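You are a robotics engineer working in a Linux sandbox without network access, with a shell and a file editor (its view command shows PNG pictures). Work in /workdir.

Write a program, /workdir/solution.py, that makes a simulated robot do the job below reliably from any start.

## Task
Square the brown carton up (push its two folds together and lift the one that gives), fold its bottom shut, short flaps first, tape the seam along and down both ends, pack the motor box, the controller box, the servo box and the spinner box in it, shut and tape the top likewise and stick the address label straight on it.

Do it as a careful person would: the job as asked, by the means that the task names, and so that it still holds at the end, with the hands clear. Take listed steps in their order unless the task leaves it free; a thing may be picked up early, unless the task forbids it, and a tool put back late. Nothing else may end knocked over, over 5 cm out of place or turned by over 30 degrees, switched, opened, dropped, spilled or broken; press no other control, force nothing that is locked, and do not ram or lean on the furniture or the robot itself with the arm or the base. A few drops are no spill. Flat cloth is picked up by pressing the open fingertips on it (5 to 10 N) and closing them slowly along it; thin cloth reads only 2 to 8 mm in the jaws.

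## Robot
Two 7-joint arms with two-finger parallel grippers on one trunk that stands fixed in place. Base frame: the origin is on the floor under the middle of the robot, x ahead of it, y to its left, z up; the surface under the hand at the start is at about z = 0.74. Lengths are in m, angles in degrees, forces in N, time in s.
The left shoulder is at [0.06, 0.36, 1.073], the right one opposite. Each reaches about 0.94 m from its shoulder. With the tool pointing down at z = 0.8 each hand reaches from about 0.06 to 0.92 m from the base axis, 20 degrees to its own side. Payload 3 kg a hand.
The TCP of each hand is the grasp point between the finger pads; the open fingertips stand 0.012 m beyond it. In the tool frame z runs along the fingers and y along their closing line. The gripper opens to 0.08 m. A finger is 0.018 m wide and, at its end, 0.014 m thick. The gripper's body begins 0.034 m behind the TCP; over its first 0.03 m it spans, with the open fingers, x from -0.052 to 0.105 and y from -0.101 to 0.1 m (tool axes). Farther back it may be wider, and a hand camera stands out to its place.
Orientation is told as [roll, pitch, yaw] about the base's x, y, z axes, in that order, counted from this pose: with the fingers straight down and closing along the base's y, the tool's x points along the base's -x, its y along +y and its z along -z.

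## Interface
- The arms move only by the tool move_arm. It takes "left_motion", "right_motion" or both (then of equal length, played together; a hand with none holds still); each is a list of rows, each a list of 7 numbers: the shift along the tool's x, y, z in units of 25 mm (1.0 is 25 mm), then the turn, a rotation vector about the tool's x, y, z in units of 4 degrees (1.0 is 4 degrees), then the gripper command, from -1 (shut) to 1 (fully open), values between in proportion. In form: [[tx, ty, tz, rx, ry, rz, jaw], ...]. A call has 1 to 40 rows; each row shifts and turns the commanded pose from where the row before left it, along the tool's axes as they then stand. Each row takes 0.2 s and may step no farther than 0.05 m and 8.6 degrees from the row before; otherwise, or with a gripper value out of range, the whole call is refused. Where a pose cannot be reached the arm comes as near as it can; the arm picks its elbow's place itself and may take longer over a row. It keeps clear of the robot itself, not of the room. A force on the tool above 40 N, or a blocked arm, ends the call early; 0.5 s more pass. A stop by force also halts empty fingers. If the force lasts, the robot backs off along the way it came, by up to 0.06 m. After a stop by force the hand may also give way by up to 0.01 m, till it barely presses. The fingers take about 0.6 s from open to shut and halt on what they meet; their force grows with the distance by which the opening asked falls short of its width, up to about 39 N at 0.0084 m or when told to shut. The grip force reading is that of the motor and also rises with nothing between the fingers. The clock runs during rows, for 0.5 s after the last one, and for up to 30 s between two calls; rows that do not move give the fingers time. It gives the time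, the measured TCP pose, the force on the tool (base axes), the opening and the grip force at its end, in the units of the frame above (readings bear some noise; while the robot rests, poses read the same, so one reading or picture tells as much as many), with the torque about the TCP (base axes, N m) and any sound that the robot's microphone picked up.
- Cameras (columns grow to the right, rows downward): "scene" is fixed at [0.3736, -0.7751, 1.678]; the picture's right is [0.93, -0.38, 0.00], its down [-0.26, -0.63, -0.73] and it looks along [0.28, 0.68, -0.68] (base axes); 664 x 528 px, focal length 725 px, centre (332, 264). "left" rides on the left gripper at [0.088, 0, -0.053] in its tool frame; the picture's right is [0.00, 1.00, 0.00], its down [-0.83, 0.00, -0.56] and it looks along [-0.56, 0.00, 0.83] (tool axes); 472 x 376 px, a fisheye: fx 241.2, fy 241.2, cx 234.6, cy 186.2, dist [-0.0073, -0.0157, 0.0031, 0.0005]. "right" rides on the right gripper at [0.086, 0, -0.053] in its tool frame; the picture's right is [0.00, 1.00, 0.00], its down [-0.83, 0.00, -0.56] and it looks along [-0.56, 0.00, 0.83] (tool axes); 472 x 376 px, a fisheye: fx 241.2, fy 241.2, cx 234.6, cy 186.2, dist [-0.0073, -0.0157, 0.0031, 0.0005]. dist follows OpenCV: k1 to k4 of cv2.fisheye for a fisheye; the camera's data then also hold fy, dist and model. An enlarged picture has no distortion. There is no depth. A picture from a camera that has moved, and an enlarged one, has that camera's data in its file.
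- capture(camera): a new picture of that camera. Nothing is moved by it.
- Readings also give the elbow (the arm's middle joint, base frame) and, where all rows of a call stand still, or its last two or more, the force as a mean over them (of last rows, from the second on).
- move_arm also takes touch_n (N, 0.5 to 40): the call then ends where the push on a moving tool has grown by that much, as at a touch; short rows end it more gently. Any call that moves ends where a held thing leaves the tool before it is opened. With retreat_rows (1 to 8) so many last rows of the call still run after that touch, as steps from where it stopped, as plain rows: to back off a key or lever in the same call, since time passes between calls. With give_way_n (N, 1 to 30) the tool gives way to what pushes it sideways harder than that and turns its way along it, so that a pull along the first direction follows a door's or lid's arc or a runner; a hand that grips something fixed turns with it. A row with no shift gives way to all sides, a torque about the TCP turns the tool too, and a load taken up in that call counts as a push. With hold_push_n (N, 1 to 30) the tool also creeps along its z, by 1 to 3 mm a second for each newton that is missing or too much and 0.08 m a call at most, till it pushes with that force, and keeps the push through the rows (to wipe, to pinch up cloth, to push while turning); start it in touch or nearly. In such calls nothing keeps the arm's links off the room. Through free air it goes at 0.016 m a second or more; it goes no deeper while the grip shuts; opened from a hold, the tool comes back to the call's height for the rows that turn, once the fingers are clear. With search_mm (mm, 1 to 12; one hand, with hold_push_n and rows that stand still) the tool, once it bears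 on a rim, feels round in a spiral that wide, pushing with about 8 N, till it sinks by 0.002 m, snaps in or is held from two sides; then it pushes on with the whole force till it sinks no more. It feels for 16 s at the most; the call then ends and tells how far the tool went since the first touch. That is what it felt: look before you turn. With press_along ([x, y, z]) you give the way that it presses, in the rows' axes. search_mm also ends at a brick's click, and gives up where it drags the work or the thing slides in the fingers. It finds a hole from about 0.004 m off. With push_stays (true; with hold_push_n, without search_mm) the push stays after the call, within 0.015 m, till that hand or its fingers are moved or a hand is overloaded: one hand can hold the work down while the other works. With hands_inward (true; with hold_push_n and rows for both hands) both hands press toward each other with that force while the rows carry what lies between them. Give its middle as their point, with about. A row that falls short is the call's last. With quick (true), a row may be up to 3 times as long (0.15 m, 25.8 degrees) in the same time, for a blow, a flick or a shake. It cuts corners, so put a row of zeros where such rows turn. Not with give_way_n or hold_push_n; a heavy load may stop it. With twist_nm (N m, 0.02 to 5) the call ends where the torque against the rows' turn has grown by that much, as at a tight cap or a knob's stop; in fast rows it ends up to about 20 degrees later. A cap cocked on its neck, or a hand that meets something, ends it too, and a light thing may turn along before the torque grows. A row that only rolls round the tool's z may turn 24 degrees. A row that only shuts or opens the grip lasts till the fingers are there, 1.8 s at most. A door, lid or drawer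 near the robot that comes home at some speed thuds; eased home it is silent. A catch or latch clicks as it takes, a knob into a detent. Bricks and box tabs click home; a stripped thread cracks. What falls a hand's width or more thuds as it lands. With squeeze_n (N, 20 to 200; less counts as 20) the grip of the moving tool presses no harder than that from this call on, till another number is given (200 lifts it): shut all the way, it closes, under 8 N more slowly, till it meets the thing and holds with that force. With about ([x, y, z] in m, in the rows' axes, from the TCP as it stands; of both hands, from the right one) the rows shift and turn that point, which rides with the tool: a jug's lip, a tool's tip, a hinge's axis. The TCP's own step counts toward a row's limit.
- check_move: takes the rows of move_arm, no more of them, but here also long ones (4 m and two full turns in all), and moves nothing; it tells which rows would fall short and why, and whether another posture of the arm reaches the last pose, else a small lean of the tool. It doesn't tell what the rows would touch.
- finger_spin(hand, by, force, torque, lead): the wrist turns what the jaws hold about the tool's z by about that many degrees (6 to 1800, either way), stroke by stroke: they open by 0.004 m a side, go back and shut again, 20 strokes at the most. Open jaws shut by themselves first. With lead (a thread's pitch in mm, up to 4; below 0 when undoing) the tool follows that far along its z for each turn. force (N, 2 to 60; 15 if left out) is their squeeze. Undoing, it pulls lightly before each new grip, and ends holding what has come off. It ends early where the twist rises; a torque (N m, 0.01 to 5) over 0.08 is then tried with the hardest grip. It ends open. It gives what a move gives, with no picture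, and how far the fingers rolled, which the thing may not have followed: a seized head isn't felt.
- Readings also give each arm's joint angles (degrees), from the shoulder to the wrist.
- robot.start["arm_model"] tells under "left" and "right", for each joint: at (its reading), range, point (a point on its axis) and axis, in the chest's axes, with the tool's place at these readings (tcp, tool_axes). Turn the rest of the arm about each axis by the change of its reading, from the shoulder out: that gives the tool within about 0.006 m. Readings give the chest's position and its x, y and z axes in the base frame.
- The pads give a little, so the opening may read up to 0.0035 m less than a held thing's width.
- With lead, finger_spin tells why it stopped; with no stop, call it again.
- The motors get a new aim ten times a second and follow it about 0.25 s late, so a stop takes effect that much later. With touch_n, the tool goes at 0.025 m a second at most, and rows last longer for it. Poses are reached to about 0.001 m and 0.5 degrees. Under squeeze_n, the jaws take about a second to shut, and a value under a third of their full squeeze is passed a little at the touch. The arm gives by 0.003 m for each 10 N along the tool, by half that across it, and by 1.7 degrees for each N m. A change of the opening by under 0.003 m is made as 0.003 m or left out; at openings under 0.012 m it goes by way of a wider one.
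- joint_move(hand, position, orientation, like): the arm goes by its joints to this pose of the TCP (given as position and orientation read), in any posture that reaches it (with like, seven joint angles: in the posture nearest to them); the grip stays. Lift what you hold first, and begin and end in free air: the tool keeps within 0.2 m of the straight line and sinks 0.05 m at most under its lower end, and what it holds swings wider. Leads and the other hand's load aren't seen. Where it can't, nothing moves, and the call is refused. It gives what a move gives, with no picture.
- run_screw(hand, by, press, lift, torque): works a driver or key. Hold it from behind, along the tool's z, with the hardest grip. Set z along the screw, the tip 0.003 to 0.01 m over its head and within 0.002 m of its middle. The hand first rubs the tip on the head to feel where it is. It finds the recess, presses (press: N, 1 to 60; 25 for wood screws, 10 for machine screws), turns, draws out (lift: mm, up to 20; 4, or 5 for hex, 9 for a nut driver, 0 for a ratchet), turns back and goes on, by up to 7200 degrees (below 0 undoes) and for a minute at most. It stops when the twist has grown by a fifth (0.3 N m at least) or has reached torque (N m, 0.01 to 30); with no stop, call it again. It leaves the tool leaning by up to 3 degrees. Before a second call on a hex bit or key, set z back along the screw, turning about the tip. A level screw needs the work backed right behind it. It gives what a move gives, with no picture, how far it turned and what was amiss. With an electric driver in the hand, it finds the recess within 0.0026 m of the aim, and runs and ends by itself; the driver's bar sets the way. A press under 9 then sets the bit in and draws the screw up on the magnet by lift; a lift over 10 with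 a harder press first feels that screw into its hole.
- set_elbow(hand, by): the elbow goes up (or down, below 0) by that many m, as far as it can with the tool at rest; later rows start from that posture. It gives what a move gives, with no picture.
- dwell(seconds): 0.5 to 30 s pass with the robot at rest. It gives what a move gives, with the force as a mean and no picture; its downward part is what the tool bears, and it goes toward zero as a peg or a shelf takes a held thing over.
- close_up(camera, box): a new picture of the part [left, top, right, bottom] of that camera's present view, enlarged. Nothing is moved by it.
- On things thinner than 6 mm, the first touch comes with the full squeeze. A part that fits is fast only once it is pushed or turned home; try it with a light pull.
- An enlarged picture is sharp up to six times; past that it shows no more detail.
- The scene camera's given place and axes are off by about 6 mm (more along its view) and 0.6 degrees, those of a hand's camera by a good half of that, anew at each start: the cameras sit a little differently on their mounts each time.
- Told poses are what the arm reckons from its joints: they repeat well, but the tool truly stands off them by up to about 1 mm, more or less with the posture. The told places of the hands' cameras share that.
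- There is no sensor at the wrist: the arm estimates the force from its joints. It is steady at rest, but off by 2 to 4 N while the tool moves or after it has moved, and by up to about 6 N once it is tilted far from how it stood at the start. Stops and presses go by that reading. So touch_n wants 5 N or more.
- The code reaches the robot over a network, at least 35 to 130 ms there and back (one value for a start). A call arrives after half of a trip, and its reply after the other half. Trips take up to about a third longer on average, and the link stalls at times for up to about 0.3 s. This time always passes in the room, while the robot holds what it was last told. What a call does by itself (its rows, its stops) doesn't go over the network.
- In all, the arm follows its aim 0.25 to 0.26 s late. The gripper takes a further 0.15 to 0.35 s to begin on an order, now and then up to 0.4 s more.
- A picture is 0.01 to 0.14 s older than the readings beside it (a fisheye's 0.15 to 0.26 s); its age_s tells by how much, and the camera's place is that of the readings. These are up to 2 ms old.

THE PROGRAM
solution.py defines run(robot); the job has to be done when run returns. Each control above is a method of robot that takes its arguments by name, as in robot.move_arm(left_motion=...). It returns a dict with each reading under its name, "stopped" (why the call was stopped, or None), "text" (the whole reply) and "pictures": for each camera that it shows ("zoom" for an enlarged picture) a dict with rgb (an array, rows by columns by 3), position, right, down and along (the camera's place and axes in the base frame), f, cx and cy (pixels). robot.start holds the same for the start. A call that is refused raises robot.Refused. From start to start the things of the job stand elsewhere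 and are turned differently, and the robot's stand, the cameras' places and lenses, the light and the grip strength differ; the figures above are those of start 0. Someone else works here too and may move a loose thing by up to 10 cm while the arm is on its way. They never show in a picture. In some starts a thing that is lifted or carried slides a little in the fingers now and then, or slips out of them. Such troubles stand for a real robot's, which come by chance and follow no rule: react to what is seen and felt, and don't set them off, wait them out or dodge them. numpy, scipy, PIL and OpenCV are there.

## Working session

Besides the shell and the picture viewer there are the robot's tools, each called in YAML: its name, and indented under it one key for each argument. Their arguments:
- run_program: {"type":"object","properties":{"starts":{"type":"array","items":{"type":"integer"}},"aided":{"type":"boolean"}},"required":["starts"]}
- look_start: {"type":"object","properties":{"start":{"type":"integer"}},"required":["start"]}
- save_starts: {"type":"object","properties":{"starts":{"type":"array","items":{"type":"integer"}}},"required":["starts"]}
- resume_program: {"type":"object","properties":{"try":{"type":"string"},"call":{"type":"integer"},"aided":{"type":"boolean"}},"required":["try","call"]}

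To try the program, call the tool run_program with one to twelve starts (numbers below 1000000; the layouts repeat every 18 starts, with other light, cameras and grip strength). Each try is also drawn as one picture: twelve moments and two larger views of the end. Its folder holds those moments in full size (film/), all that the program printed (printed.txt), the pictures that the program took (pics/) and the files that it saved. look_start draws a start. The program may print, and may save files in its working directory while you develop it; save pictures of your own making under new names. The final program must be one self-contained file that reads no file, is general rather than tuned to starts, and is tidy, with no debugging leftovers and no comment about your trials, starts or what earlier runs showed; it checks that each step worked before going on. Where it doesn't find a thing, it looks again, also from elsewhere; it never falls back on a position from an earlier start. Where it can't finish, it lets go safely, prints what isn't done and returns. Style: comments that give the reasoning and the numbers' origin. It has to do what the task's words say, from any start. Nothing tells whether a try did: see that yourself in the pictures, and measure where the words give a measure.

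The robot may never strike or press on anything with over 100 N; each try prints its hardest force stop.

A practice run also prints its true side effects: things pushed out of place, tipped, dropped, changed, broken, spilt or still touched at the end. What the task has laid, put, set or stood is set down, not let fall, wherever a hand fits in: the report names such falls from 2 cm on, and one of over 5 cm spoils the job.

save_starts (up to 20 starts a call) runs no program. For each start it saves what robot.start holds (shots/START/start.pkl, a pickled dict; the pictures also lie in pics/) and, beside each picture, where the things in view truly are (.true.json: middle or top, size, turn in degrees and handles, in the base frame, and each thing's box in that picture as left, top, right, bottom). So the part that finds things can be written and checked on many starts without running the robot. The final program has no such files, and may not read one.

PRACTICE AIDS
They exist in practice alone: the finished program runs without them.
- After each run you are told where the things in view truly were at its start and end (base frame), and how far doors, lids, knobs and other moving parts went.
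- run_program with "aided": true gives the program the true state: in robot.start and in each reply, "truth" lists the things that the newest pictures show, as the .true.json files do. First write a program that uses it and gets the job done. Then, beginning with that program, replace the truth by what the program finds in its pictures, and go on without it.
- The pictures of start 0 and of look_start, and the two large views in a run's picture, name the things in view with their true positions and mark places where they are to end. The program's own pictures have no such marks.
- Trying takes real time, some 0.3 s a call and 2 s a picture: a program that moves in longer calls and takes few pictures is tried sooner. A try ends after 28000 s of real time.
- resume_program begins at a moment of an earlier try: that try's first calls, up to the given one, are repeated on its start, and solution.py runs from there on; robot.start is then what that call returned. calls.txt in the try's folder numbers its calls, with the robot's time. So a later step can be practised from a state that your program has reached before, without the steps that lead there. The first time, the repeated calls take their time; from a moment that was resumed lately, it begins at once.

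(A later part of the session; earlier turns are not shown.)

```bash
cd /workdir; cat src/1_geometry.py src/2_arms.py
```

```text
"""Square up a flat carton, tape its bottom, pack four boxes, tape its top and label it.

The file has four parts: geometry, the arms (kinematics and planning), sight, and the job.
Lengths are in m, angles in degrees, forces in N, all in the robot's base frame.
"""
from collections import namedtuple
from itertools import product

import cv2
import numpy as np
from scipy.spatial.transform import Rotation

# ======================================================================================
# Geometry
# ======================================================================================

X, Y, Z = np.eye(3)
TABLE = 0.74                      # height of the table top, from the robot's description
SIDE = {'left': 1, 'right': -1}   # sign of y on each hand's own side
OTHER = {'left': 'right', 'right': 'left'}
OPEN = 0.08                       # the gripper's full opening
TIP = 0.012                       # the fingertips stand this far beyond the TCP
HALF_FINGER = 0.009               # half a finger's width
DOWN = np.diag([-1.0, 1.0, -1.0])  # tool axes at roll = pitch = yaw = 0

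# A pose of the TCP: place, tool axes as columns, and opening (None: as it is).
Pose = namedtuple('Pose', 'p R jaw', defaults=[None])
# A cuboid: middle, axes as columns, half sizes.
Block = namedtuple('Block', 'centre R half')


class Trouble(Exception):
    """A step did not go as it should; the text says how."""


def vec(*values):
    return np.array(values, float)


def unit(v):
    return np.asarray(v, float) / np.linalg.norm(v)


def sin(degrees):
    return np.sin(np.radians(degrees))


def cos(degrees):
    return np.cos(np.radians(degrees))


def wrap(angle, period=360):
    return (angle + period / 2) % period - period / 2


def heading(v):
    """Direction of a vector seen from above."""
    return np.degrees(np.arctan2(v[1], v[0]))


def turn(axis, degrees):
    """Rotation matrix about a unit axis."""
    k = np.array([[0, -axis[2], axis[1]], [axis[2], 0, -axis[0]], [-axis[1], axis[0], 0]])
    return np.eye(3) + sin(degrees) * k + (1 - cos(degrees)) * k @ k


def frame(z, x):
    """Axes with the given z, and an x as near to the given one as that allows."""
    z = unit(z)
    x = unit(x - z * (z @ x))
    return np.column_stack([x, np.cross(z, x), z])


def turn_between(a, b):
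    """Rotation vector in degrees, in a's own axes, that takes axes a to axes b."""
    return Rotation.from_matrix(a.T @ b).as_rotvec(degrees=True)


def shifted(pose, by, jaw=None):
    return Pose(pose.p + by, pose.R, pose.jaw if jaw is None else jaw)


def placed(points, place):
    """Points, given about the origin at yaw 0, moved to place = (x, y, yaw)."""
    return points @ turn(Z, place[2]).T + vec(place[0], place[1], 0)


def at(place, poses):
    """The same for a list of poses."""
    return [Pose(placed(pose.p, place), turn(Z, place[2]) @ pose.R, pose.jaw) for pose in poses]


def steps_between(a, b, step, swing):
    """How many rows it takes from pose a to pose b with no row over step m or swing degrees."""
    need = max(np.linalg.norm(b.p - a.p) / step, np.linalg.norm(turn_between(a.R, b.R)) / swing)
    return max(1, int(np.ceil(need - 1e-6)))


def between(a, b, count):
    """count evenly spaced poses after a, ending at b."""
    swing = turn_between(a.R, b.R)
    jaw = a.jaw if b.jaw is None else b.jaw
    return [Pose(a.p + (b.p - a.p) * t,
                 a.R @ Rotation.from_rotvec(swing * t, degrees=True).as_matrix(), jaw)
            for t in np.arange(1, count + 1) / count]


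def upright_block(x, y, yaw, size, foot=TABLE):
    """A cuboid of this size that stands at the height foot."""
    half = np.asarray(size, float) / 2
    return Block(vec(x, y, foot + half[2]), turn(Z, yaw), half)


def distance_to(block, points):
    """Distance of points (..., 3) from a block's surface, negative inside."""
    beyond = np.abs((points - block.centre) @ block.R) - block.half
    return np.linalg.norm(np.maximum(beyond, 0), axis=-1) + np.minimum(beyond.max(-1), 0)


def clearance(blocks, centres, radii):
    """Least gap between the blocks and each set of spheres (..., spheres, 3)."""
    gap = np.full(centres.shape[:-2], 1.0)
    for block in blocks:
        gap = np.minimum(gap, (distance_to(block, centres) - radii).min(-1))
    return gap


def sphere_gap(a, a_radii, b, b_radii):
    """Least gap between two sets of spheres (..., spheres, 3)."""
    squares = ((a * a).sum(-1)[..., :, None] + (b * b).sum(-1)[..., None, :]
               - 2 * a @ np.swapaxes(b, -1, -2))
    return (np.sqrt(np.maximum(squares, 0)) - a_radii[:, None] - b_radii).min((-1, -2))


# ======================================================================================
# The arms
# ======================================================================================

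# Joint ranges and link offsets, as robot.start["arm_model"] gives them. Each offset leads
# from a joint to the next (the last to the TCP), in the axes of the link between them.
RANGES = vec([-164, 164], [-99, 99], [-164, 164], [6, 174], [-164, 164], [-33, 179], [-209, 119])
LINKS = vec([0, 0, 0], [0, 0, 0.316], [0.0825, 0, 0], [-0.0825, 0, 0.384], [0, 0, 0],
            [-0.088, 0, 0.107], [0, 0, 0.1])
SHOULDERS = {hand: vec(0.06, 0.36 * side, 1.073) for hand, side in SIDE.items()}

# Spheres that cover the links, sized from the pictures of the arm: link, x, y, z, radius.
# Link 7 stands for the tool frame. The first five, up to the elbow, are the upper arm.
LINK_SPHERES = vec(
    [1, 0, 0, 0.12, 0.065], [1, 0, 0, 0.21, 0.065], [2, 0.02, 0.02, -0.02, 0.07],
    [3, 0, 0.05, 0, 0.065], [3, 0, -0.05, 0, 0.065], [3, -0.06, -0.02, 0.05, 0.065],
    [3, -0.0825, 0, 0.12, 0.06], [4, 0, 0, -0.2, 0.06], [4, 0, 0.055, -0.14, 0.045],
    [4, 0, 0.08, -0.07, 0.045], [4, 0, 0.075, 0, 0.06], [5, 0, -0.005, 0, 0.06],
    [5, -0.088, 0, 0.01, 0.055], [5, -0.07, 0, -0.035, 0.055], [7, 0, 0, -0.14, 0.048],
    [7, 0.045, 0.045, -0.128, 0.038])
UPPER_ARM = 5
# The same for the gripper's body, the block behind it and its camera (tool frame).
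HAND_SPHERES = vec(
    *[[0, y, z, 0.023] for y in np.linspace(-0.08, 0.08, 7) for z in (-0.055, -0.086)],
    [-0.032, 0.012, -0.063, 0.023], [-0.032, -0.012, -0.063, 0.023],
    [0.052, 0, -0.078, 0.02], [0.092, 0, -0.066, 0.019])

FLIGHT_GAP = 0.025   # room kept in free flight: covers the spheres' and the sighting errors
STIFFNESS = 3000     # N/m of an arm along its tool, from the robot's description
LEVER = 0.3          # m that one radian counts as, where turns and shifts are weighed together


def hand_spheres(jaw):
    """x, y, z, radius of the spheres that cover a hand with this opening (tool frame)."""
    fingers = [[0, side * (jaw / 2 + out), z, radius] for side in (1, -1)
               for out, z, radius in ((0.007, 0.003, 0.009), (0.014, -0.02, 0.014))]
    return np.vstack([HAND_SPHERES, fingers])


def carried(spheres, pose):
    """Spheres given in a pose's own axes, in the base frame."""
    return np.column_stack([pose.p + spheres[:, :3] @ pose.R.T, spheres[:, 3]])


def chain(hand, q):
    """Origins (n, 8, 3) and axes (n, 8, 3, 3) of the seven links and the tool, for postures q."""
    count = len(q)
    origins, axes = np.empty((count, 8, 3)), np.empty((count, 8, 3, 3))
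    p, R = np.tile(SHOULDERS[hand], (count, 1)), np.tile(np.eye(3), (count, 1, 1))
    cosines, sines = cos(q)[..., None], sin(q)[..., None]
    for i in range(7):
        # Odd joints bend about y; even ones roll about z, in mirrored sense on the two arms.
        a, b, s = (2, 0, sines[:, i]) if i % 2 else (0, 1, -SIDE[hand] * sines[:, i])
        first, second = R[..., a].copy(), R[..., b].copy()
        R[..., a] = cosines[:, i] * first + s * second
        R[..., b] = cosines[:, i] * second - s * first
        origins[:, i], axes[:, i] = p, R
        p = p + R @ LINKS[i]
    origins[:, 7], axes[:, 7] = p, R
    return origins, axes


def jacobian(hand, origins, axes):
    joints = np.where((np.arange(7) % 2 == 1)[:, None], axes[:, :7, :, 1],
                      -SIDE[hand] * axes[:, :7, :, 2])
    shifts = np.cross(joints, origins[:, 7:] - origins[:, :7])
    return np.swapaxes(np.concatenate([shifts, LEVER * joints], -1), 1, 2)


def pursue(hand, q, pose, rounds):
    """Move postures q to a pose by least joint motion, as the arm itself does along rows.

    Returns the new postures and by how much each misses the pose."""
    for i in range(rounds + 1):
        origins, axes = chain(hand, q)
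        swing = Rotation.from_matrix(pose.R @ np.swapaxes(axes[:, 7], 1, 2)).as_rotvec()
        miss = np.hstack([pose.p - origins[:, 7], LEVER * swing])
        if i == rounds:
            return q, np.linalg.norm(miss, axis=1)
        J = jacobian(hand, origins, axes)
        Jt = np.swapaxes(J, 1, 2)
        dq = np.degrees(Jt @ np.linalg.solve(J @ Jt + 1e-4 * np.eye(6), miss[..., None]))[..., 0]
        q = np.clip(q + dq / np.maximum(1, np.abs(dq).max(1, keepdims=True) / 25), *RANGES.T)


class Arms:
    """Drives the two arms and keeps them off what is known of the room."""

    def __init__(self, robot):
        self.robot = robot
        self.reading = robot.start
        self.random = np.random.default_rng(0)
        # The robot keeps its commanded pose between calls, and with it any preload.
        self.aim = {hand: self.pose(hand)._replace(jaw=OPEN) for hand in SIDE}
        self.load = {hand: np.empty((0, 4)) for hand in SIDE}   # spheres of what a hand holds
        self.room = {'table': Block(vec(0.7, 0, TABLE - 0.5), np.eye(3), vec(1, 1.5, 0.5)),
                     'mast': upright_block(-0.08, 0, 0, (0.16, 0.16, 1.2))}
        for hand, shoulder in SHOULDERS.items():
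            self.room[hand + ' column'] = upright_block(*shoulder[:2], 0, (0.15, 0.15, 0.36))

    # ---- readings ----

    def pose(self, hand):
        R = Rotation.from_euler('xyz', self.reading[hand + '_orientation'], degrees=True)
        return Pose(vec(*self.reading[hand + '_position']), R.as_matrix() @ DOWN, self.width(hand))

    def width(self, hand):
        return self.reading[hand + '_gripper_width']

    def force(self, hand):
        return vec(*self.reading[hand + '_wrist_force'])

    def joints(self, hand):
        return vec(*self.reading[hand + '_joint angles'])

    def call(self, control, **arguments):
        reply = getattr(self.robot, control)(**arguments)
        if 'left_position' in reply:
            self.reading = reply
        return reply

    def wait(self, seconds):
        self.call('dwell', seconds=seconds)

    def settle(self, hand):
        """After a stop the robot's commanded pose is wherever the hand has come to be."""
        self.aim[hand] = self.pose(hand)._replace(jaw=self.aim[hand].jaw)

    # ---- straight motion ----

    def move(self, ways, step=0.04, swing=8, **options):
        """Take hands through their lists of poses, in step with each other.

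        step and swing bound a row of 0.2 s. Returns whether the touch asked for in the
        options ended the motion; any other stop raises Trouble."""
        rows = {hand: [self.aim[hand]] for hand in ways}
        for goals in zip(*ways.values()):
            count = max(steps_between(rows[hand][-1], goal, step, swing)
                        for hand, goal in zip(ways, goals))
            for hand, goal in zip(ways, goals):
                rows[hand] += between(rows[hand][-1], goal, count)
        for first in range(0, len(rows[hand]) - 1, 40):
            motions = {}
            for hand, poses in rows.items():
                part = poses[first:first + 41]
                motions[hand + '_motion'] = [
                    [*map(float, a.R.T @ (b.p - a.p) / 0.025),
                     *map(float, turn_between(a.R, b.R) / 4),
                     float(np.clip(2 * b.jaw / OPEN - 1, -1, 1))] for a, b in zip(part, part[1:])]
            try:
                reply = self.call('move_arm', **motions, **options)
            except self.robot.Refused as refusal:
                raise Trouble(f'a motion was refused: {refusal}') from None
            why = reply['stopped'] or ('out of reach' in reply['text'] and 'out of reach')
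            for hand, poses in rows.items():
                self.aim[hand] = poses[first:first + 41][-1]
                if why or 'hold_push_n' in options:
                    self.settle(hand)
            if why and 'touch_n' in options and 'changed by' in why:
                return True
            if why:
                raise Trouble(why)
        return False

    def go(self, hand, *poses, **options):
        return self.move({hand: poses}, **options)

    def nudge(self, hand, by, **options):
        return self.go(hand, shifted(self.aim[hand], by), **options)

    def jaws(self, hand, opening, **options):
        self.go(hand, self.aim[hand]._replace(jaw=opening), **options)

    def press(self, hand, way, force, reach):
        """Creep from free air along a unit vector, reach m at most, till the push is force.

        Single readings at rest are steadier than the robot's own touch stop, and gentler."""
        start, free = self.aim[hand].p, self.force(hand)
        while (missing := force - (free - self.force(hand)) @ way) > 1.5:
            if (self.aim[hand].p - start) @ way > reach:
                raise Trouble(f'the {hand} hand feels nothing where it should press')
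            self.nudge(hand, way * min(missing / STIFFNESS, 0.003))

    # ---- what a posture would touch ----

    def tool_spheres(self, hand, jaw=None):
        own = hand_spheres(self.width(hand) if jaw is None else jaw)
        return np.vstack([own, self.load[hand]])

    def body(self, hand, q):
        """Centres (n, spheres, 3) and radii of the links, then the hand, in postures q."""
        tool = self.tool_spheres(hand)
        links = np.r_[LINK_SPHERES[:, 0].astype(int), [7] * len(tool)]
        spheres = np.vstack([LINK_SPHERES[:, 1:], tool])
        origins, axes = chain(hand, q)
        centres = origins[:, links] + np.einsum('nsij,sj->nsi', axes[:, links], spheres[:, :3])
        return centres, spheres[:, 3]

    def blocks(self, ignore=()):
        return [block for name, block in self.room.items() if not name.startswith(tuple(ignore))]

    def own_gap(self, centres, radii):
        """Gap between the hand with its load and the same arm's upper part."""
        hand = len(LINK_SPHERES) - 2
        return sphere_gap(centres[:, :UPPER_ARM], radii[:UPPER_ARM], centres[:, hand:], radii[hand:])

    def flight_gap(self, hand, q):
        """Least gap of the whole arm, in each posture, to the room and to the other arm."""
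        centres, radii = self.body(hand, q)
        other = self.body(OTHER[hand], self.joints(OTHER[hand])[None])
        return np.min([clearance(self.blocks(), centres[:, 2:], radii[2:]),
                       sphere_gap(centres, radii, *other) - 0.01,
                       self.own_gap(centres, radii)], axis=0)

    def swept(self, hand, poses):
        """The spheres (n, 4) of a hand and its load in all of these poses."""
        return np.vstack([carried(self.tool_spheres(hand, pose.jaw), pose) for pose in poses])

    def gap(self, spheres, ignore=()):
        """Least gap of spheres (n, 4) to the things not ignored."""
        return float(clearance(self.blocks(ignore), spheres[:, :3], spheres[:, 3]))

    # ---- choosing postures ----

    def postures(self, hand, stroke, ignore=()):
        """Postures in which a stroke (a list of poses) can be begun, with a merit for each.

        Each is followed through the stroke as the arm would. Merit 1 means ample room to
        joint limits, singularities and obstacles; under 0, the stroke cannot be made.
        Returns merits (n) and the postures at the stroke's poses (n, poses, 7), best first."""
        reach = stroke[0].p - SHOULDERS[hand]
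        natural = vec(-SIDE[hand] * heading(reach), 25, 0, 110, 0, 60, -45)
        seeds = natural + vec(70, 50, 90, 45, 135, 45, 150) * self.random.uniform(-1, 1, (120, 7))
        q, miss = pursue(hand, np.vstack([self.joints(hand), seeds]), stroke[0], 25)
        path, at_poses = [q[miss < 5e-4]], [0]
        for a, b in zip(stroke, stroke[1:]):
            for pose in between(a, b, steps_between(a, b, 0.04, 12)):
                if len(path[-1]):
                    q, miss = pursue(hand, path[-1], pose, 3)
                    path = [earlier[miss < 0.002] for earlier in path + [q]]
            at_poses.append(len(path) - 1)
        path = np.stack(path, 1)
        if not len(path):
            return np.empty(0), path
        q = path.reshape(-1, 7)
        centres, radii = self.body(hand, q)
        links = slice(2, len(LINK_SPHERES))
        J = jacobian(hand, *chain(hand, q))
        margins = np.stack([
            (np.minimum(q - RANGES[:, 0], RANGES[:, 1] - q).min(1) - 1) / 14,
            (140 - q[:, 5]) / 15,     # bent back farther, the hand's camera meets the forearm
            np.sqrt(np.linalg.eigvalsh(J @ np.swapaxes(J, 1, 2))[:, 0].clip(0)) / 0.07,
            clearance(self.blocks(ignore), centres[:, links], radii[links]) / 0.04,
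            self.own_gap(centres, radii) / 0.04], -1).reshape(len(path), -1, 5).min(1).clip(max=1)
        # Among equals, take what is near the present posture and keeps the elbow high.
        detour = np.abs(path[:, 0] - self.joints(hand)).mean(1) + np.abs(path[:, 0, 2]) / 3
        merits = margins.min(1) * (0.7 + 0.3 * margins.mean(1)) * np.exp(-detour / 600)
        order = np.argsort(-merits)
        return merits[order], path[order][:, at_poses]

    def apart(self, hand, paths, other_paths):
        """Least gap (n, m) between the arms for each pairing of their paths of postures."""
        def spheres(arm, q):
            moments = np.linspace(0, q.shape[1] - 1, 12).round().astype(int)
            centres, radii = self.body(arm, q[:, moments].reshape(-1, 7))
            return centres.reshape(len(q), 12, -1, 3), radii
        (a, a_radii), (b, b_radii) = spheres(hand, paths), spheres(OTHER[hand], other_paths)
        return sphere_gap(a[:, None], a_radii, b[None], b_radii).min(-1)

    def choose(self, hand, stroke, ignore=(), alone=False):
        """The best merit and starting posture for one arm's stroke while the other stays."""
        merits, paths = self.postures(hand, stroke, ignore)
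        if not len(merits):
            return -1.0, None
        if not alone:
            gaps = self.apart(hand, paths, self.joints(OTHER[hand])[None, None])[:, 0]
            merits = np.minimum(merits, (gaps - 0.01) / 0.05 + 0.01 * merits)
        return merits.max(), paths[merits.argmax(), 0]

    def begin(self, hand, stroke, ignore=()):
        """Bring a hand to the first pose of a stroke, in a posture that lasts to its end."""
        merit, q = self.choose(hand, stroke, ignore)
        if merit <= 0:
            raise Trouble(f'the {hand} arm has no posture for its next stroke')
        self.fly(hand, q)
        self.arrive({hand: stroke})

    def arrive(self, strokes):
        """Make up the last millimetres after a flight, and give the fingers time to get there."""
        self.move({hand: [stroke[0]] * 3 for hand, stroke in strokes.items()})

    def choose_both(self, strokes, ignore=()):
        """The best merit and starting postures for strokes that the two arms make together."""
        found = [self.postures(hand, strokes[hand], ignore) for hand in SIDE]
        if not all(len(merits) for merits, _ in found):
            return -1.0, None
        (left_merits, left), (right_merits, right) = [(m[:24], p[:24]) for m, p in found]
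        own = np.minimum.outer(left_merits, right_merits)
        merits = (np.minimum(own, (self.apart('left', left, right) + 0.005) / 0.06)
                  + 0.02 * own * np.add.outer(left_merits, right_merits).clip(0))
        i, j = np.unravel_index(merits.argmax(), merits.shape)
        return merits[i, j], {'left': left[i, 0], 'right': right[j, 0]}

    def begin_both(self, strokes, ignore=()):
        merit, goals = self.choose_both(strokes, ignore)
        if merit <= 0:
            raise Trouble('the arms have no postures for their next stroke')
        # The arm whose goal is freer goes first; the other makes way if it has to.
        first = max(SIDE, key=lambda hand: self.flight_gap(hand, goals[hand][None])[0])
        if self.flight_gap(first, goals[first][None])[0] < 0.01:
            self.park(OTHER[first])
        for hand in (first, OTHER[first]):
            self.fly(hand, goals[hand])
        self.arrive(strokes)

    def park(self, hand):
        """High above the table's near corner, out of the other arm's way."""
        self.begin(hand, [Pose(vec(0.45, 0.33 * SIDE[hand], 1.1), DOWN)])

    # ---- free flight ----

    def route(self, hand, start, goal):
        """Postures joined by straight, free joint motions (two random trees, then shortcuts)."""
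        ends = self.flight_gap(hand, np.array([start, goal]))

        def free(a, b):
            q = np.linspace(a, b, int(np.abs(b - a).max() / 2.5) + 2)
            # Close to an end that is itself tight, it is enough not to come any nearer.
            allowed = np.minimum(*[gap - 0.002 + 0.0006 * np.abs(q - end).max(1)
                                   for gap, end in zip(ends, (start, goal))])
            return (self.flight_gap(hand, q) > allowed.clip(max=FLIGHT_GAP)).all()

        if free(start, goal):
            return [start, goal]
        trees = [[[start]], [[goal]]]     # each node is kept as its way from the root
        for attempt in range(2500):
            own, far = trees[attempt % 2], trees[1 - attempt % 2]
            target = start + (goal - start) * self.random.uniform()
            target = target + self.random.normal(0, 25 + attempt / 20, 7)
            target = np.clip(target, RANGES[:, 0] + 5, RANGES[:, 1] - 5)
            way = min(own, key=lambda nodes: np.abs(nodes[-1] - target).sum())
            stride = target - way[-1]
            node = way[-1] + stride * min(1, self.random.uniform(10, 45) / np.abs(stride).max())
            if not free(way[-1], node):
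                continue
            own.append(way + [node])
            rest = min(far, key=lambda nodes: np.abs(nodes[-1] - node).sum())
            if free(node, rest[-1]):
                nodes = (own[-1] + rest[::-1])[::-1 if attempt % 2 else 1]
                short, i = [start], 0
                while i < len(nodes) - 1:
                    i = next(j for j in range(len(nodes) - 1, i, -1)
                             if j == i + 1 or free(nodes[i], nodes[j]))
                    short.append(nodes[i])
                return short
        raise Trouble(f'the {hand} arm finds no free way')

    def fly(self, hand, goal):
        """Go to a posture by joint moves, each so short that the robot has no choice of path."""
        nodes = self.route(hand, self.joints(hand), goal)
        for a, b in zip(nodes, nodes[1:]):
            for q in np.linspace(a, b, int(np.ceil(np.abs(b - a).max() / 50)) + 1)[1:]:
                origins, axes = chain(hand, q[None])
                angles = Rotation.from_matrix(axes[0, 7] @ DOWN).as_euler('xyz', degrees=True)
                try:
                    reply = self.call('joint_move', hand=hand, position=origins[0, 7].tolist(),
                                      orientation=angles.tolist(), like=q.tolist())
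                except self.robot.Refused as refusal:
                    raise Trouble(f'a joint move was refused: {refusal}') from None
                self.settle(hand)
                if reply['stopped']:
                    raise Trouble(reply['stopped'])
```

```bash
cd /workdir; cat src/3_sight.py
```

```text
# ======================================================================================
# Sight: things are found by their colour and measured by fitting their outline
# ======================================================================================

# Hue range and least saturation of each colour, with the grey table balanced to white.
# The ranges lie round the things' hues: card 32, tape 26, boxes 49, 149, 217 and 3.
COLOURS = {'card': (15, 41, 0.22), 'yellow': (41, 70, 0.4), 'green': (100, 185, 0.08),
           'blue': (195, 240, 0.22), 'red': (-25, 13, 0.3), 'slate': (190, 250, 0.07)}
# Where a hand camera sits and how it is turned (tool frame), from the robot's description.
CAMERA_AT = vec(0.087, 0, -0.053)
CAMERA_AXES = frame(vec(-0.56, 0, 0.83), Y)
RIM = 48   # points round each face of a shape


def sample(image, uv):
    """An image's values at points (..., 2) between its pixels."""
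    points = np.asarray(uv, np.float32)
    grid = points.reshape(-1, points.shape[-2], 2)
    values = cv2.remap(np.asarray(image, np.float32), grid, None, cv2.INTER_LINEAR,
                       borderMode=cv2.BORDER_REPLICATE)
    return values.reshape(points.shape[:-1])


def signed_distance(mask):
    """Pixels from a mask's outline, negative inside."""
    inside = cv2.distanceTransform(mask.astype(np.uint8), cv2.DIST_L2, 0)
    outside = cv2.distanceTransform((~mask).astype(np.uint8), cv2.DIST_L2, 0)
    return np.where(mask, 0.5 - inside, outside - 0.5).clip(-200, 200)


def outlines(mask):
    return cv2.findContours(mask.astype(np.uint8), cv2.RETR_EXTERNAL, cv2.CHAIN_APPROX_NONE)[0]


class Picture:
    """A hand camera's picture, with the camera's corrected place and the picture's colours."""

    def __init__(self, data, tool, mount, white):
        self.data, self.tool = data, tool
        # mount is the camera's error on the hand: a shift and a turn, in the tool frame.
        swing = Rotation.from_rotvec(tool.R @ mount[3:], degrees=True).as_matrix()
        self.position = data['position'] + tool.R @ mount[:3]
        self.axes = swing @ np.column_stack([data['right'], data['down'], data['along']])
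        self.f, self.centre = data['f'], vec(data['cx'], data['cy'])
        self.lens = None
        if data.get('model') == 'fisheye':
            angles = np.linspace(0, 1.5, 300)
            self.lens = angles, angles * np.polyval([*data['dist'][::-1], 1], angles ** 2)

        rgb = cv2.GaussianBlur(np.asarray(data['rgb'], np.float32), (0, 0), 0.8) / white
        self.shape = rgb.shape[:2]
        self.value = rgb.mean(-1)
        # The 0.08 keeps the grain of dark pixels from counting as colour.
        warm = (rgb[..., 0] - rgb[..., 1:].mean(-1)) / (self.value + 0.08)
        green = cos(30) * (rgb[..., 1] - rgb[..., 2]) / (self.value + 0.08)
        self.hue = (np.degrees(np.arctan2(green, warm)) + 60) % 360 - 60
        self.saturation = np.hypot(warm, green)

        # Rays that cross the fingers' plane outside the jaws, or the gripper's body, show
        # the hand itself; those over 58 degrees off the axis show the lens's black rim.
        rays = self.rays(np.dstack(np.mgrid[:self.shape[0], :self.shape[1]][::-1]))
        local, eye = rays @ tool.R, (self.position - tool.p) @ tool.R
        _, y, z = np.moveaxis(eye + local * (eye[0] / np.maximum(-local[..., :1], 1e-6)), -1, 0)
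        self.seen = ~(((z < TIP + 0.008) & (np.abs(y) > tool.jaw / 2 - 0.006)) | (z < -0.028))
        self.seen &= local @ CAMERA_AXES[:, 2] > cos(58)
        self.seen[[0, -1]] = self.seen[:, [0, -1]] = False

    def project(self, points):
        local = (points - self.position) @ self.axes
        if self.lens is None:
            return self.centre + self.f * local[..., :2] / np.maximum(local[..., 2:], 0.01)
        off = np.linalg.norm(local[..., :2], axis=-1, keepdims=True) + 1e-9
        radius = np.interp(np.arctan2(off, local[..., 2:]), *self.lens)
        return self.centre + self.f * radius * local[..., :2] / off

    def rays(self, uv):
        flat = (uv - self.centre) / self.f
        off = np.linalg.norm(flat, axis=-1, keepdims=True) + 1e-9
        angle = np.arctan(off) if self.lens is None else np.interp(off, *self.lens[::-1])
        return np.concatenate([flat / off * np.sin(angle), np.cos(angle)], -1) @ self.axes.T

    def on_level(self, uv, z):
        """Where the rays through these pixels come down to height z."""
        rays = self.rays(uv)
        return self.position + rays * (z - self.position[2]) / np.minimum(rays[..., 2:], -0.01)

    def coloured(self, colour):
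        low, high, least = COLOURS[colour]
        saturation = self.saturation * ((self.hue > low) & (self.hue < high) & self.seen)
        # Edges are blurred: they lie where the colour has fallen to about 0.4 of that beside them.
        beside = cv2.dilate(saturation.astype(np.float32), np.ones((9, 9)))
        return (saturation > 0.4 * beside) & (beside > least)

    def mask(self, colour, distance):
        """The patches of a colour (or of given pixels), with print and stripes filled in."""
        pixels = self.coloured(colour) if isinstance(colour, str) else colour
        size = int(0.011 * self.f / distance) | 1
        mask = cv2.medianBlur(pixels.astype(np.uint8), 3)
        mask = cv2.morphologyEx(mask, cv2.MORPH_CLOSE,
                                cv2.getStructuringElement(cv2.MORPH_ELLIPSE, (size, size)))
        return cv2.drawContours(mask, outlines(mask), -1, 1, -1) > 0

    def draw(self, faces):
        """The mask that a shape (faces, points, 3) would leave."""
        mask = np.zeros(self.shape, np.uint8)
        for face in (self.project(faces).clip(-2000, 2000) * 16).round().astype(np.int32):
            cv2.fillPoly(mask, [face], 1, shift=4)
        return mask > 0

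    def cover(self, faces, mask):
        """The share of a shape that lies on a mask."""
        drawn = self.draw(faces)
        return np.count_nonzero(drawn & mask) / max(np.count_nonzero(drawn), 1)

    def match(self, faces, mask):
        """How well a shape and the patches that it touches cover each other, from 0 to 1."""
        drawn = self.draw(faces)
        count, patches = cv2.connectedComponents(mask.astype(np.uint8))
        touched = np.bincount(patches[drawn], minlength=count) > 0
        touched[0] = False
        # What cannot be seen counts half against it.
        either = ((touched[patches] | drawn) & self.seen).sum() + (drawn & ~self.seen).sum() / 2
        return (drawn & mask & self.seen).sum() / max(either, 1)


def outline_at(mask):
    """A function that gives, at pixels uv, the distance from a mask's outline and its slope."""
    field = cv2.GaussianBlur(signed_distance(mask), (0, 0), 0.7)
    down, across = np.gradient(cv2.GaussianBlur(field, (0, 0), 1.5))
    return lambda uv: (sample(field, uv), np.stack([sample(across, uv), sample(down, uv)], -1))


def fit(guess, spread, views, slack=0.016):
    """Adjust parameters till each shape's outline lies on that of its mask.

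    views holds (picture, mask, function from parameters to faces); spread says how far each
    parameter may be off. Points farther than slack from the mask's outline count less, and
    slack shrinks to 2 mm, so that hidden or merged parts end up with no say."""
    guess, spread = np.array(guess, float), np.array(spread, float)
    found = [outline_at(mask) for _, mask, _ in views]
    x = guess.copy()
    for scale in np.maximum(slack * 0.75 ** np.arange(14), 0.002):
        rows, misses = [np.eye(len(x))], [(x - guess) / spread]
        for (picture, _, shape), observed in zip(views, found):
            faces = shape(x)
            uv = picture.project(faces)
            depth, outward = outline_at(picture.draw(faces))(uv)
            miss, slope = observed(uv)
            # Points count that are on the shape's outline, in view, and face as the mask's edge.
            seen = sample(cv2.erode(picture.seen.astype(np.uint8), np.ones((5, 5))), uv) > 0.99
            use = (depth > -1.5) & seen & ((outward * slope).sum(-1) > 0.2)
            if not use.any():
                continue
            metres = np.linalg.norm(faces[use] - picture.position, axis=1) / picture.f
            miss = miss[use] * metres
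            moved = np.array([picture.project(shape(x + d)[use]) - uv[use]
                              for d in np.diag(spread) / 1000]) * 1000
            # A mask may be a little too fat or thin all round; that must not shift the fit.
            if scale < 0.004:
                miss -= np.clip(np.median(miss), -0.001, 0.001)
            weight = 1 / (1 + (miss / scale) ** 2) / (2 * scale)
            rows.append((moved * slope[use]).sum(-1).T * (metres * weight)[:, None])
            misses.append(miss * weight)
        x -= spread * np.linalg.lstsq(np.vstack(rows), np.concatenate(misses), rcond=None)[0]
    return x


# ---- shapes, as arrays (faces, points round each face, 3) ----

def quads(corners):
    """Faces from their corners (faces, 4, 3). Points keep off the corners, which blur."""
    corners = np.asarray(corners, float)
    t = np.linspace(0.02, 0.98, RIM // 4)[:, None]
    sides = corners[:, :, None] * (1 - t) + np.roll(corners, -1, 1)[:, :, None] * t
    return sides.reshape(-1, RIM, 3)


UNIT_CUBE = quads([np.roll([[a, b, end] for a, b in ((-1, -1), (1, -1), (1, 1), (-1, 1))], axis, 1)
                   for axis in range(3) for end in (-1, 1)])


def cuboid(block):
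    return block.centre + (UNIT_CUBE * block.half) @ block.R.T


def disc(centre, radius):
    angles = np.linspace(0, 360, RIM, endpoint=False)
    return (centre + radius * np.column_stack([cos(angles), sin(angles), 0 * angles]))[None]


def search(pictures, colour, shapes, near):
    """The best match of any of the shapes among the patches of a colour in the pictures.

    Each shape is given about its middle; near = (point, radius) limits where it may be.
    Returns (match, index of the shape, place), with match 0 where there is nothing."""
    best = (0.0, None, None)
    for picture in pictures:
        mask = picture.mask(colour, picture.position[2] - TABLE)
        tries = []
        for outline in outlines(mask):
            moments = cv2.moments(outline)
            if moments['m00'] < 60:
                continue
            for index, shape in enumerate(shapes):
                middle = picture.on_level(vec(moments['m10'], moments['m01']) / moments['m00'],
                                          shape[..., 2].mean())
                if np.linalg.norm(middle[:2] - near[0][:2]) < near[1]:
                    place = max(((*middle[:2], yaw) for yaw in range(0, 360, 8)),
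                                key=lambda place: picture.cover(placed(shape, place), mask))
                    tries.append((picture.match(placed(shape, place), mask), index, place))
        for _, index, place in sorted(tries, reverse=True)[:3]:
            def shape_at(x, shape=shapes[index]):
                return placed(shape, x)
            place = fit(place, (0.05, 0.05, 30), [(picture, mask, shape_at)])
            best = max(best, (picture.match(shape_at(place), mask), index, place),
                       key=lambda found: found[0])
    return best
```

```bash
cd /workdir; cat src/4_eyes.py
```

```text
# ---- the things, measured on them ----

Box = namedtuple('Box', 'colour size')   # size: width, length, height
BOXES = {'motor box': Box('green', (0.052, 0.085, 0.038)),
         'controller box': Box('yellow', (0.045, 0.095, 0.024)),
         'servo box': Box('blue', (0.048, 0.062, 0.030)),
         'spinner box': Box('red', (0.044, 0.044, 0.040))}

# The carton: half its length and width between the middles of the walls, and its flaps.
HALF_LONG, HALF_WIDE, WALL, FLAP, BOARD = 0.112, 0.077, 0.097, 0.075, 0.0035
SLOT = 0.003           # a flap ends this far short of the corner
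SHORT_DROP = 0.004     # the short flaps' creases lie this much nearer the middle than the long
RIM_ON_FLAPS = TABLE + FLAP + WALL   # height of the long creases while it stands on open flaps
RIM_ON_BOTTOM = TABLE + 0.098        # and once it stands on its shut bottom

# The flat carton about its middle, with x from the fold that stays down to the fold that
# lifts. Beneath lie a long and then a short wall, on top a short and then a long one.
FLAT_HALF = vec(0.1865, 0.124)
FLAT_SLOT = -0.035     # where the slots between the upper flaps show
FLAT = np.concatenate([cuboid(Block(vec(x, 0, TABLE + z), np.eye(3), vec(*half))) for x, z, half in (
    (-0.075, 0.0018, (0.108, 0.124, 0.0018)), (0.075, 0.011, (0.108, 0.124, 0.0018)),
    (-0.11, 0.0035, (0.0765, 0.049, 0.0035)), (0.11, 0.009, (0.0765, 0.049, 0.0035)),
    (0, 0.006, (0.183, 0.1205, 0.002)))])

# The tape gun as it lies, about the middle of its roll, with x along the handle to the nose.
GUN_GRIP = vec(-0.079, -0.025, 0.771)      # the handle's front end, nearest the gun's weight
GUN_ROLLER, ROLLER = vec(0.106, -0.06, 0.769), 0.012   # the roller's middle and its radius
GUN_PARTS = {'handle': Block(vec(-0.123, -0.025, 0.769), np.eye(3), vec(0.064, 0.0105, 0.015)),
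             'roll': Block(vec(0, 0, 0.769), np.eye(3), vec(0.054, 0.054, 0.029)),
             'nose': Block(vec(0.075, -0.04, 0.769), turn(Z, -35), vec(0.05, 0.022, 0.029))}
GUN_RED = np.concatenate([cuboid(GUN_PARTS['handle']), disc(vec(0.001, 0.002, 0.797), 0.036)])

# The label about its middle, with x from its free edge back over the feeder.
LABEL_LENGTH, LABEL_Z = 0.09, TABLE + 0.075
# Only the part that lies on the dark feeder stands out; the rest overhangs the grey table.
LABEL_BACK = quads([[(x, y, LABEL_Z) for x, y in ((-0.009, -0.03), (0.045, -0.03), (0.045, 0.03),
                                                  (-0.009, 0.03))]])
FEEDER = Block(vec(0.0445, 0, TABLE + 0.037), np.eye(3), vec(0.0535, 0.059, 0.037))

# The leaflet leans back 30 degrees. Its drawings and its blank places, as (from its left
# edge, up from its foot).
LEAFLET_WIDTH, LEAFLET_HEIGHT, LEAFLET_UP = 0.42, 0.305, vec(sin(30), 0, cos(30))
DRAWINGS = vec([0.058, 0.215], [0.159, 0.225], [0.26, 0.22], [0.36, 0.23], [0.058, 0.13],
               [0.159, 0.135], [0.26, 0.115], [0.109, 0.048], [0.31, 0.042])
BLANKS = vec([0.36, 0.135], [0.21, 0.045], [0.028, 0.045], [0.392, 0.045], [0.33, 0.287],
             [0.11, 0.287], [0.36, 0.11], [0.36, 0.16], [0.185, 0.045], [0.235, 0.045])

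ANYWHERE = (vec(0.62, -0.05), 0.7)   # a circle round the whole table


def moved_block(block, place):
    return Block(placed(block.centre, place), turn(Z, place[2]) @ block.R, block.half)


# The opened carton. Its seam runs along the x of place. rim is the height of the long creases,
# or None while it still lies on a long wall. shear leans the short walls away from square.
# short holds the angles of the upper flaps at +x and -x, long those at +y and -y: 0 is in
# line with the wall, 90 shut.
Carton = namedtuple('Carton', 'place rim shear short long')


def carton_faces(carton):
    """Walls and flaps of the opened carton, about its middle."""
    rim = carton.rim or RIM_ON_FLAPS
    across = (HALF_WIDE + BOARD / 2) * vec(sin(carton.shear), cos(carton.shear), 0)
    along = (HALF_LONG + BOARD / 2) * X
    corners = []
    for middle, side, angle, drop in zip((along, -along, across, -across), (across, across, along, along),
                                         (*carton.short, *carton.long), (SHORT_DROP, SHORT_DROP, 0, 0)):
        # The walls meet by their inner edges, and the flaps end shorter still.
        wall, edge = side - BOARD * unit(side), side - (BOARD + SLOT) * unit(side)
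        inward = unit(vec(-side[1], side[0], 0))
        inward = -inward * np.sign(inward @ middle)
        crease, foot = middle + (rim - drop) * Z, middle + (rim - WALL + drop) * Z
        tip = crease + FLAP * (sin(angle) * inward + cos(angle) * Z)
        ground = middle + min(TABLE + drop, foot[2]) * Z
        corners += [[a - half, a + half, b + half, b - half]
                    for a, b, half in ((foot, crease, wall), (crease, tip, edge), (ground, foot, edge))]
    faces = quads(corners)
    if carton.rim is None:
        faces = (faces - (rim - WALL / 2) * Z) @ turn(X, 90).T + (TABLE + across[1]) * Z
    return faces


def fit_carton(carton, pictures):
    """The carton, near the expected one, that best explains the pictures, and how well."""
    def carton_at(x):
        return Carton(x[:3], carton.rim, x[3], x[4:6], x[6:])

    def shape(x):
        return placed(carton_faces(carton_at(x)), x[:3])
    views = [(picture, picture.mask('card', 0.4), shape) for picture in pictures]
    # Flaps that have not been folded yet stay in line with their walls.
    flaps = [0.5 if abs(angle) < 5 else 8 for angle in (*carton.short, *carton.long)]
    x = fit([*carton.place, carton.shear, *carton.short, *carton.long], [0.02, 0.02, 5, 6, *flaps],
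            views, 0.024)
    return min(picture.match(shape(x), mask) for picture, mask, _ in views), carton_at(x)


class Eyes:
    """Aims the hand cameras, finds the things and enters them in the arms' room."""

    def __init__(self, arms):
        self.arms = arms
        self.mount = {hand: np.zeros(6) for hand in SIDE}
        self.white, self.first = {}, {}
        for hand in SIDE:
            data = arms.robot.start['pictures'][hand]
            # Most of the bright half of the first picture is grey table and wall.
            pixels = np.asarray(data['rgb'], float)[40:240, 90:380].reshape(-1, 3)
            self.white[hand] = np.median(pixels[pixels.mean(1) > np.median(pixels.mean(1))], 0)
            self.first[hand] = self.picture(hand, data)
        self.places = {}   # name -> (x, y, yaw) as last seen
        self.sizes = {name: box.size for name, box in BOXES.items()}   # as each now lies
        # Till they are seen, wall and loose things are taken at the worst they could be.
        arms.room['left wall'] = upright_block(0.6, 0.62, 0, (2, 0.2, 1.5))
        arms.room['unseen low'] = upright_block(0.65, 0, 0, (0.9, 1.4, 0.08))
        arms.room['unseen high'] = upright_block(1.05, 0, 0, (0.4, 1.4, 0.28))

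    # ---- taking pictures ----

    def picture(self, hand, data):
        return Picture(data, self.arms.pose(hand), self.mount[hand], self.white[hand])

    def glance(self, hand):
        self.arms.wait(0.5)   # a picture is up to 0.26 s old, so the arm must have come to rest
        return self.picture(hand, self.arms.call('capture', camera=hand)['pictures'][hand])

    def zoom(self, hand, target, radius):
        """An enlarged picture of a ball round the target, from where the hand is."""
        self.arms.wait(0.5)
        tool, first = self.arms.pose(hand), self.first[hand]
        ball = target + radius * np.vstack([np.eye(3), -np.eye(3), [*product((-0.58, 0.58), repeat=3)]])
        uv = first.project(first.tool.p + (ball - tool.p) @ tool.R @ first.tool.R.T)
        uv = uv.clip(0, vec(*first.shape[::-1]))
        box = [int(edge) for edge in (*uv.min(0), *uv.max(0))]
        if min(box[2] - box[0], box[3] - box[1]) < 16:
            return self.glance(hand)
        return self.picture(hand, self.arms.call('close_up', camera=hand, box=box)['pictures']['zoom'])

    def aim(self, hand, target, offsets, ups=(-X, Y, -Y, X)):
        """Put the camera at the first handy offset from the target, with one of ups upward.

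        The target comes 14 degrees above the picture's middle, clear of the fingers."""
        options = []
        for offset, up in product(offsets, ups):
            axes = frame(-offset, np.cross(-up, -offset)) @ turn(X, -14)
            R = axes @ CAMERA_AXES.T
            pose = Pose(target + offset - R @ CAMERA_AT, R)
            if self.arms.gap(self.arms.swept(hand, [pose])) > 0.015:
                options.append(self.arms.choose(hand, [pose]))
                if options[-1][0] > 0.45:
                    break
        merit, q = max(options, key=lambda option: option[0], default=(-1, None))
        if merit <= 0.1:
            raise Trouble(f'the {hand} camera cannot be brought to look at {target.round(2)}')
        self.arms.fly(hand, q)

    def look(self, hand, target, radius, distance, ups=(-X, Y, -Y, X)):
        """An enlarged picture from above; slanted toward the shoulder if reach requires it."""
        home = unit((SHOULDERS[hand] - target) * vec(1, 1, 0))
        offsets = [distance * (cos(slant) * Z + sin(slant) * home) for slant in (8, 25, 40)]
        self.aim(hand, target, offsets, ups)
        return self.zoom(hand, target, radius)

    def sweep(self, shift=0.0):
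        """Wide pictures that cover the table between them, from places varied by shift."""
        pictures = []
        for hand, target, offset in (('right', vec(0.45, -0.2, TABLE), vec(0.05, -0.05, 0.42)),
                                     ('right', vec(0.72, -0.2, TABLE), vec(-0.2, -0.03, 0.42)),
                                     ('left', vec(0.72, 0.27, TABLE), vec(-0.2, 0.03, 0.42))):
            self.aim(hand, target + shift * vec(1, SIDE[hand], 0), [offset], (-X,))
            pictures.append(self.glance(hand))
        return pictures

    # ---- the cameras' own errors ----

    def calibrate(self, hand, place):
        """Find how a camera sits on its hand, from the flat carton seen in three attitudes.

        The carton's size gives the error along the view, the turns between the views the rest."""
        middle = vec(*place[:2], TABLE)
        self.mount[hand] = np.zeros(6)
        views = []
        for up in (-X, turn(Z, 80) @ -X, turn(Z, -80) @ -X):
            # Standing off toward the picture's top keeps the hand upright and the views apart.
            self.aim(hand, middle, [0.34 * Z + aside * up for aside in (0.1, 0.0, -0.1)],
                     (up, turn(Z, 25) @ up, turn(Z, -25) @ up))
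            picture = self.zoom(hand, middle, 0.24)
            mask = picture.mask('card', 0.36)
            # Someone may have moved the carton meanwhile; then the views do not belong together.
            if picture.match(placed(FLAT, place), mask) < 0.8:
                raise Trouble('the flat carton is not where it was seen')

            def seen_from_mount(x, picture=picture):
                R = picture.tool.R
                swing = Rotation.from_rotvec(R @ x[3:6], degrees=True).as_matrix()
                return picture.position + (placed(FLAT, x[6:]) - picture.position - R @ x[:3]) @ swing
            views.append((picture, mask, seen_from_mount))
        # The robot's description puts the errors near 4 mm and 0.35 degrees.
        x = fit([0] * 6 + [*place], [0.004] * 3 + [0.35] * 3 + [0.02, 0.02, 5], views)
        if min(picture.match(shape(x), mask) for picture, mask, shape in views) < 0.85:
            raise Trouble(f'the views of the {hand} camera do not agree')
        self.mount[hand] = x[:6]

    # ---- what stands still ----

    def find_wall(self, picture):
        """The left wall's foot is the darkest straight line on that side of the table."""
        x, y = np.linspace(0.4, 0.85, 40), np.arange(0.42, 0.75, 0.002)
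        best = (0, None, None)
        for yaw in np.arange(-5, 5.1, 1):
            grid = np.stack(np.broadcast_arrays(x, y[:, None] + (x - 0.65) * sin(yaw), TABLE), -1)
            uv = picture.project(grid)
            values = np.where(sample(picture.seen, uv) > 0.99, sample(picture.value, uv), 1)
            dip = np.median(np.minimum(values[:-20], values[20:]) - values[10:-10], axis=1)
            best = max(best, (dip.max(), y[10 + dip.argmax()], yaw), key=lambda line: line[0])
        if best[0] > 0.04:
            self.arms.room['left wall'] = upright_block(0.65, best[1] + 0.1, best[2], (2, 0.2, 1.5))

    def find_leaflet(self, pictures):
        """Place the leaflet where its drawings are brown and its blank places are not."""
        around = vec([0, 0], [0.018, 0], [-0.018, 0], [0, 0.018], [0, -0.018])
        corners = np.stack(np.meshgrid(np.arange(0.7, 1.05, 0.004), np.arange(-0.1, 0.45, 0.004),
                                       [TABLE]), -1).reshape(-1, 1, 3)

        def brownness(spots):
            points = corners - spots[:, :1] * Y + spots[:, 1:] * LEAFLET_UP
            total = count = 0
            for picture in pictures:
                uv = picture.project(points)
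                brown = picture.saturation.clip(0, 0.2) * (np.abs(picture.hue - 30) < 20)
                seen = sample(picture.seen, uv)
                total, count = total + (sample(brown, uv) * seen).sum(1), count + seen.sum(1)
            return total / (count + 0.2 * len(spots))
        score = brownness((DRAWINGS[:, None] + around).reshape(-1, 2)) - brownness(BLANKS)
        if score.max() < 0.07:
            raise Trouble('the leaflet is not to be seen')
        # All behind the board counts as taken, since its prop stands there.
        R = frame(LEAFLET_UP, X)
        half = vec(0.1, LEAFLET_WIDTH / 2 + 0.005, LEAFLET_HEIGHT / 2 + 0.06)
        # The fit tends to put the board up to 25 mm too far off, so it is taken that much nearer.
        foot = corners[score.argmax(), 0] - LEAFLET_WIDTH / 2 * Y - 0.02 * X
        self.arms.room['leaflet'] = Block(foot + R @ vec(0.095, 0, LEAFLET_HEIGHT / 2 - 0.05), R, half)
        # The leaflet is 0.193 m deep, and the far wall cannot be nearer than its back.
        self.arms.room['far wall'] = upright_block(foot[0] + 0.293, 0, 0, (0.2, 2, 1.5))

    # ---- loose things ----

    def enter(self, name, place):
        """Note where a thing lies, and make it an obstacle there."""
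        self.places[name] = vec(*place)
        if name == 'gun':
            parts = {'gun ' + part: block for part, block in GUN_PARTS.items()}
        elif name == 'label':
            parts = {'feeder': FEEDER, 'label': upright_block(0, 0, 0, (0.09, 0.06, 0.002), LABEL_Z)}
        elif name == 'flat':
            parts = {'carton': upright_block(0, 0, 0, (*2 * FLAT_HALF, 0.013))}
        else:
            parts = {name: upright_block(0, 0, 0, self.sizes[name])}
        self.arms.room.update({key: moved_block(block, place) for key, block in parts.items()})

    def forget(self, name):
        for key in [key for key in self.arms.room if key.startswith(name)]:
            del self.arms.room[key]

    def spot_flat(self, pictures, near=ANYWHERE):
        match, _, place = search(pictures, 'card', [FLAT], near)
        if match < 0.5:
            return match, None
        # The dark slots between the upper flaps tell which way round it lies.
        along, across = np.meshgrid(np.linspace(-0.012, 0.012, 25), np.linspace(0.06, 0.11, 6))
        strips = np.stack([np.r_[along, along] + FLAT_SLOT, np.r_[across, -across],
                           np.full((12, 25), TABLE + 0.01)], -1)

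        def slot_depth(yaw):
            depths = []
            for picture in pictures:
                uv = picture.project(placed(strips, (*place[:2], yaw)))
                values = sample(picture.value, uv)
                depths += [*(1 - values.min(1) / values.max(1))[sample(picture.seen, uv).all(1)]]
            return np.median(depths) if depths else 0
        place = (*place[:2], wrap(max((place[2], place[2] + 180), key=slot_depth)))
        views = [(picture, picture.mask('card', 0.36), lambda x: placed(FLAT, x)) for picture in pictures]
        return match, fit(place, (0.02, 0.02, 5), views, 0.008)

    def spot_label(self, pictures, near=ANYWHERE):
        """Find the dark feeder; the label is the white patch that overhangs one of its sides."""
        best = (0.0, None)
        body = cuboid(FEEDER._replace(centre=FEEDER.centre * Z))
        for picture in pictures:
            # Darker and paler than the blue box, whose hue it shares.
            slate = picture.coloured('slate') & (picture.saturation < 0.2) & (picture.value < 0.62)
            size = int(0.008 * picture.f / (picture.position[2] - LABEL_Z)) | 1
            slate = cv2.morphologyEx(slate.astype(np.uint8), cv2.MORPH_OPEN, np.ones((size, size)))
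            hulls = np.zeros(picture.shape, np.uint8)
            for outline in outlines(slate):
                cv2.fillConvexPoly(hulls, cv2.convexHull(outline), 1)
            match, _, place = search([picture], hulls > 0, [body], near)
            if match > best[0]:
                white = picture.mask((hulls > slate) & (picture.value > 0.62), 0.25)
                way = max((vec(*place[:2] - FEEDER.centre[0] * turn(Z, yaw)[:2, 0], wrap(yaw))
                           for yaw in place[2] + np.arange(4) * 90),
                          key=lambda way: picture.cover(placed(LABEL_BACK, way), white))
                if picture.cover(placed(LABEL_BACK, way), white) > 0.5:
                    views = [(picture, white, lambda x: placed(LABEL_BACK, x))]
                    best = (match, fit(way, (0.004, 0.004, 2), views, 0.008))
        return best

    def spot(self, name, pictures, near=ANYWHERE):
        """How well the pictures show a thing, from 0 to 1, and its place."""
        if name == 'flat':
            return self.spot_flat(pictures, near)
        if name == 'label':
            return self.spot_label(pictures, near)
        if name == 'gun':
            return search(pictures, 'red', [GUN_RED], near)[::2]
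        return search(pictures, BOXES[name].colour,
                      [cuboid(upright_block(0, 0, 0, self.sizes[name]))], near)[::2]

    def locate(self, name, hand):
        """Measure a thing from close by. If it is not where it was, search the whole table."""
        radius, distance = {'flat': (0.24, 0.36), 'gun': (0.18, 0.3),
                            'label': (0.11, 0.22)}.get(name, (0.09, 0.22))
        for shift in (0.0, 0.04, -0.04):
            if name in self.places:
                middle = vec(*self.places[name][:2], TABLE + 0.02)
                if name in ('gun', 'label'):
                    middle = placed(vec(-0.055, -0.02, 0.77) if name == 'gun' else
                                    vec(0.03, 0, LABEL_Z - 0.02), self.places[name])
                picture = self.look(hand, middle, radius, distance)
                match, place = self.spot(name, [picture], (middle, radius))
                if match > 0.8:
                    self.enter(name, place)
                    return place
            match, place = self.spot(name, self.sweep(shift))
            if match > 0.5:
                self.enter(name, place)
        raise Trouble(f'the {name} is not to be found')

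    def unmoved(self, hand, faces, colour, tolerance):
        """Whether a last glance, from where the hand waits, still shows a shape in its place."""
        picture = self.glance(hand)
        middle = faces.mean((0, 1))
        mask = picture.mask(colour, np.linalg.norm(middle - picture.position))

        def shape(x):
            return placed(faces - middle * vec(1, 1, 0), (*middle[:2] + x[:2], x[2]))
        found = shape(fit([0, 0, 0], (0.01, 0.01, 3), [(picture, mask, shape)]))
        drawn = picture.draw(found) & picture.seen
        return (np.count_nonzero(drawn & mask) > 0.8 * np.count_nonzero(drawn)
                and np.linalg.norm(found - faces, axis=-1).mean() < tolerance)

    # ---- the opened carton ----

    def enter_carton(self, carton):
        faces = carton_faces(carton).reshape(-1, 3)
        low, high = faces.min(0), faces.max(0)
        self.arms.room['carton'] = moved_block(Block((low + high) / 2, np.eye(3), (high - low) / 2),
                                               carton.place)

    def measure(self, carton):
        """Fit the carton to a slanting view from each side. Returns the match and the carton."""
        self.enter_carton(carton)
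        middle = vec(*carton.place[:2], ((carton.rim or RIM_ON_BOTTOM) + FLAP + TABLE) / 2)
        pictures = []
        for hand, side in SIDE.items():
            ways = [turn(Z, side * bearing) @ X for bearing in (125, 110, 140)]
            self.aim(hand, middle, [0.28 * way + 0.27 * Z for way in ways], ways[:1])
            pictures.append(self.zoom(hand, middle, 0.2))
        return fit_carton(carton, pictures)

    def locate_carton(self, carton):
        """Measure the carton. If it is not as expected, search the table for it."""
        for shift in (0.0, 0.04, -0.04):
            match, found = self.measure(carton)
            if match > 0.85:
                self.enter_carton(found)
                return found
            match, _, place = search(self.sweep(shift), 'card', [carton_faces(carton)], ANYWHERE)
            if match > 0.5:
                yaw = carton.place[2] + wrap(place[2] - carton.place[2], 180)
                carton = carton._replace(place=vec(*place[:2], yaw))
        raise Trouble('the carton is not to be found as it was left')
```

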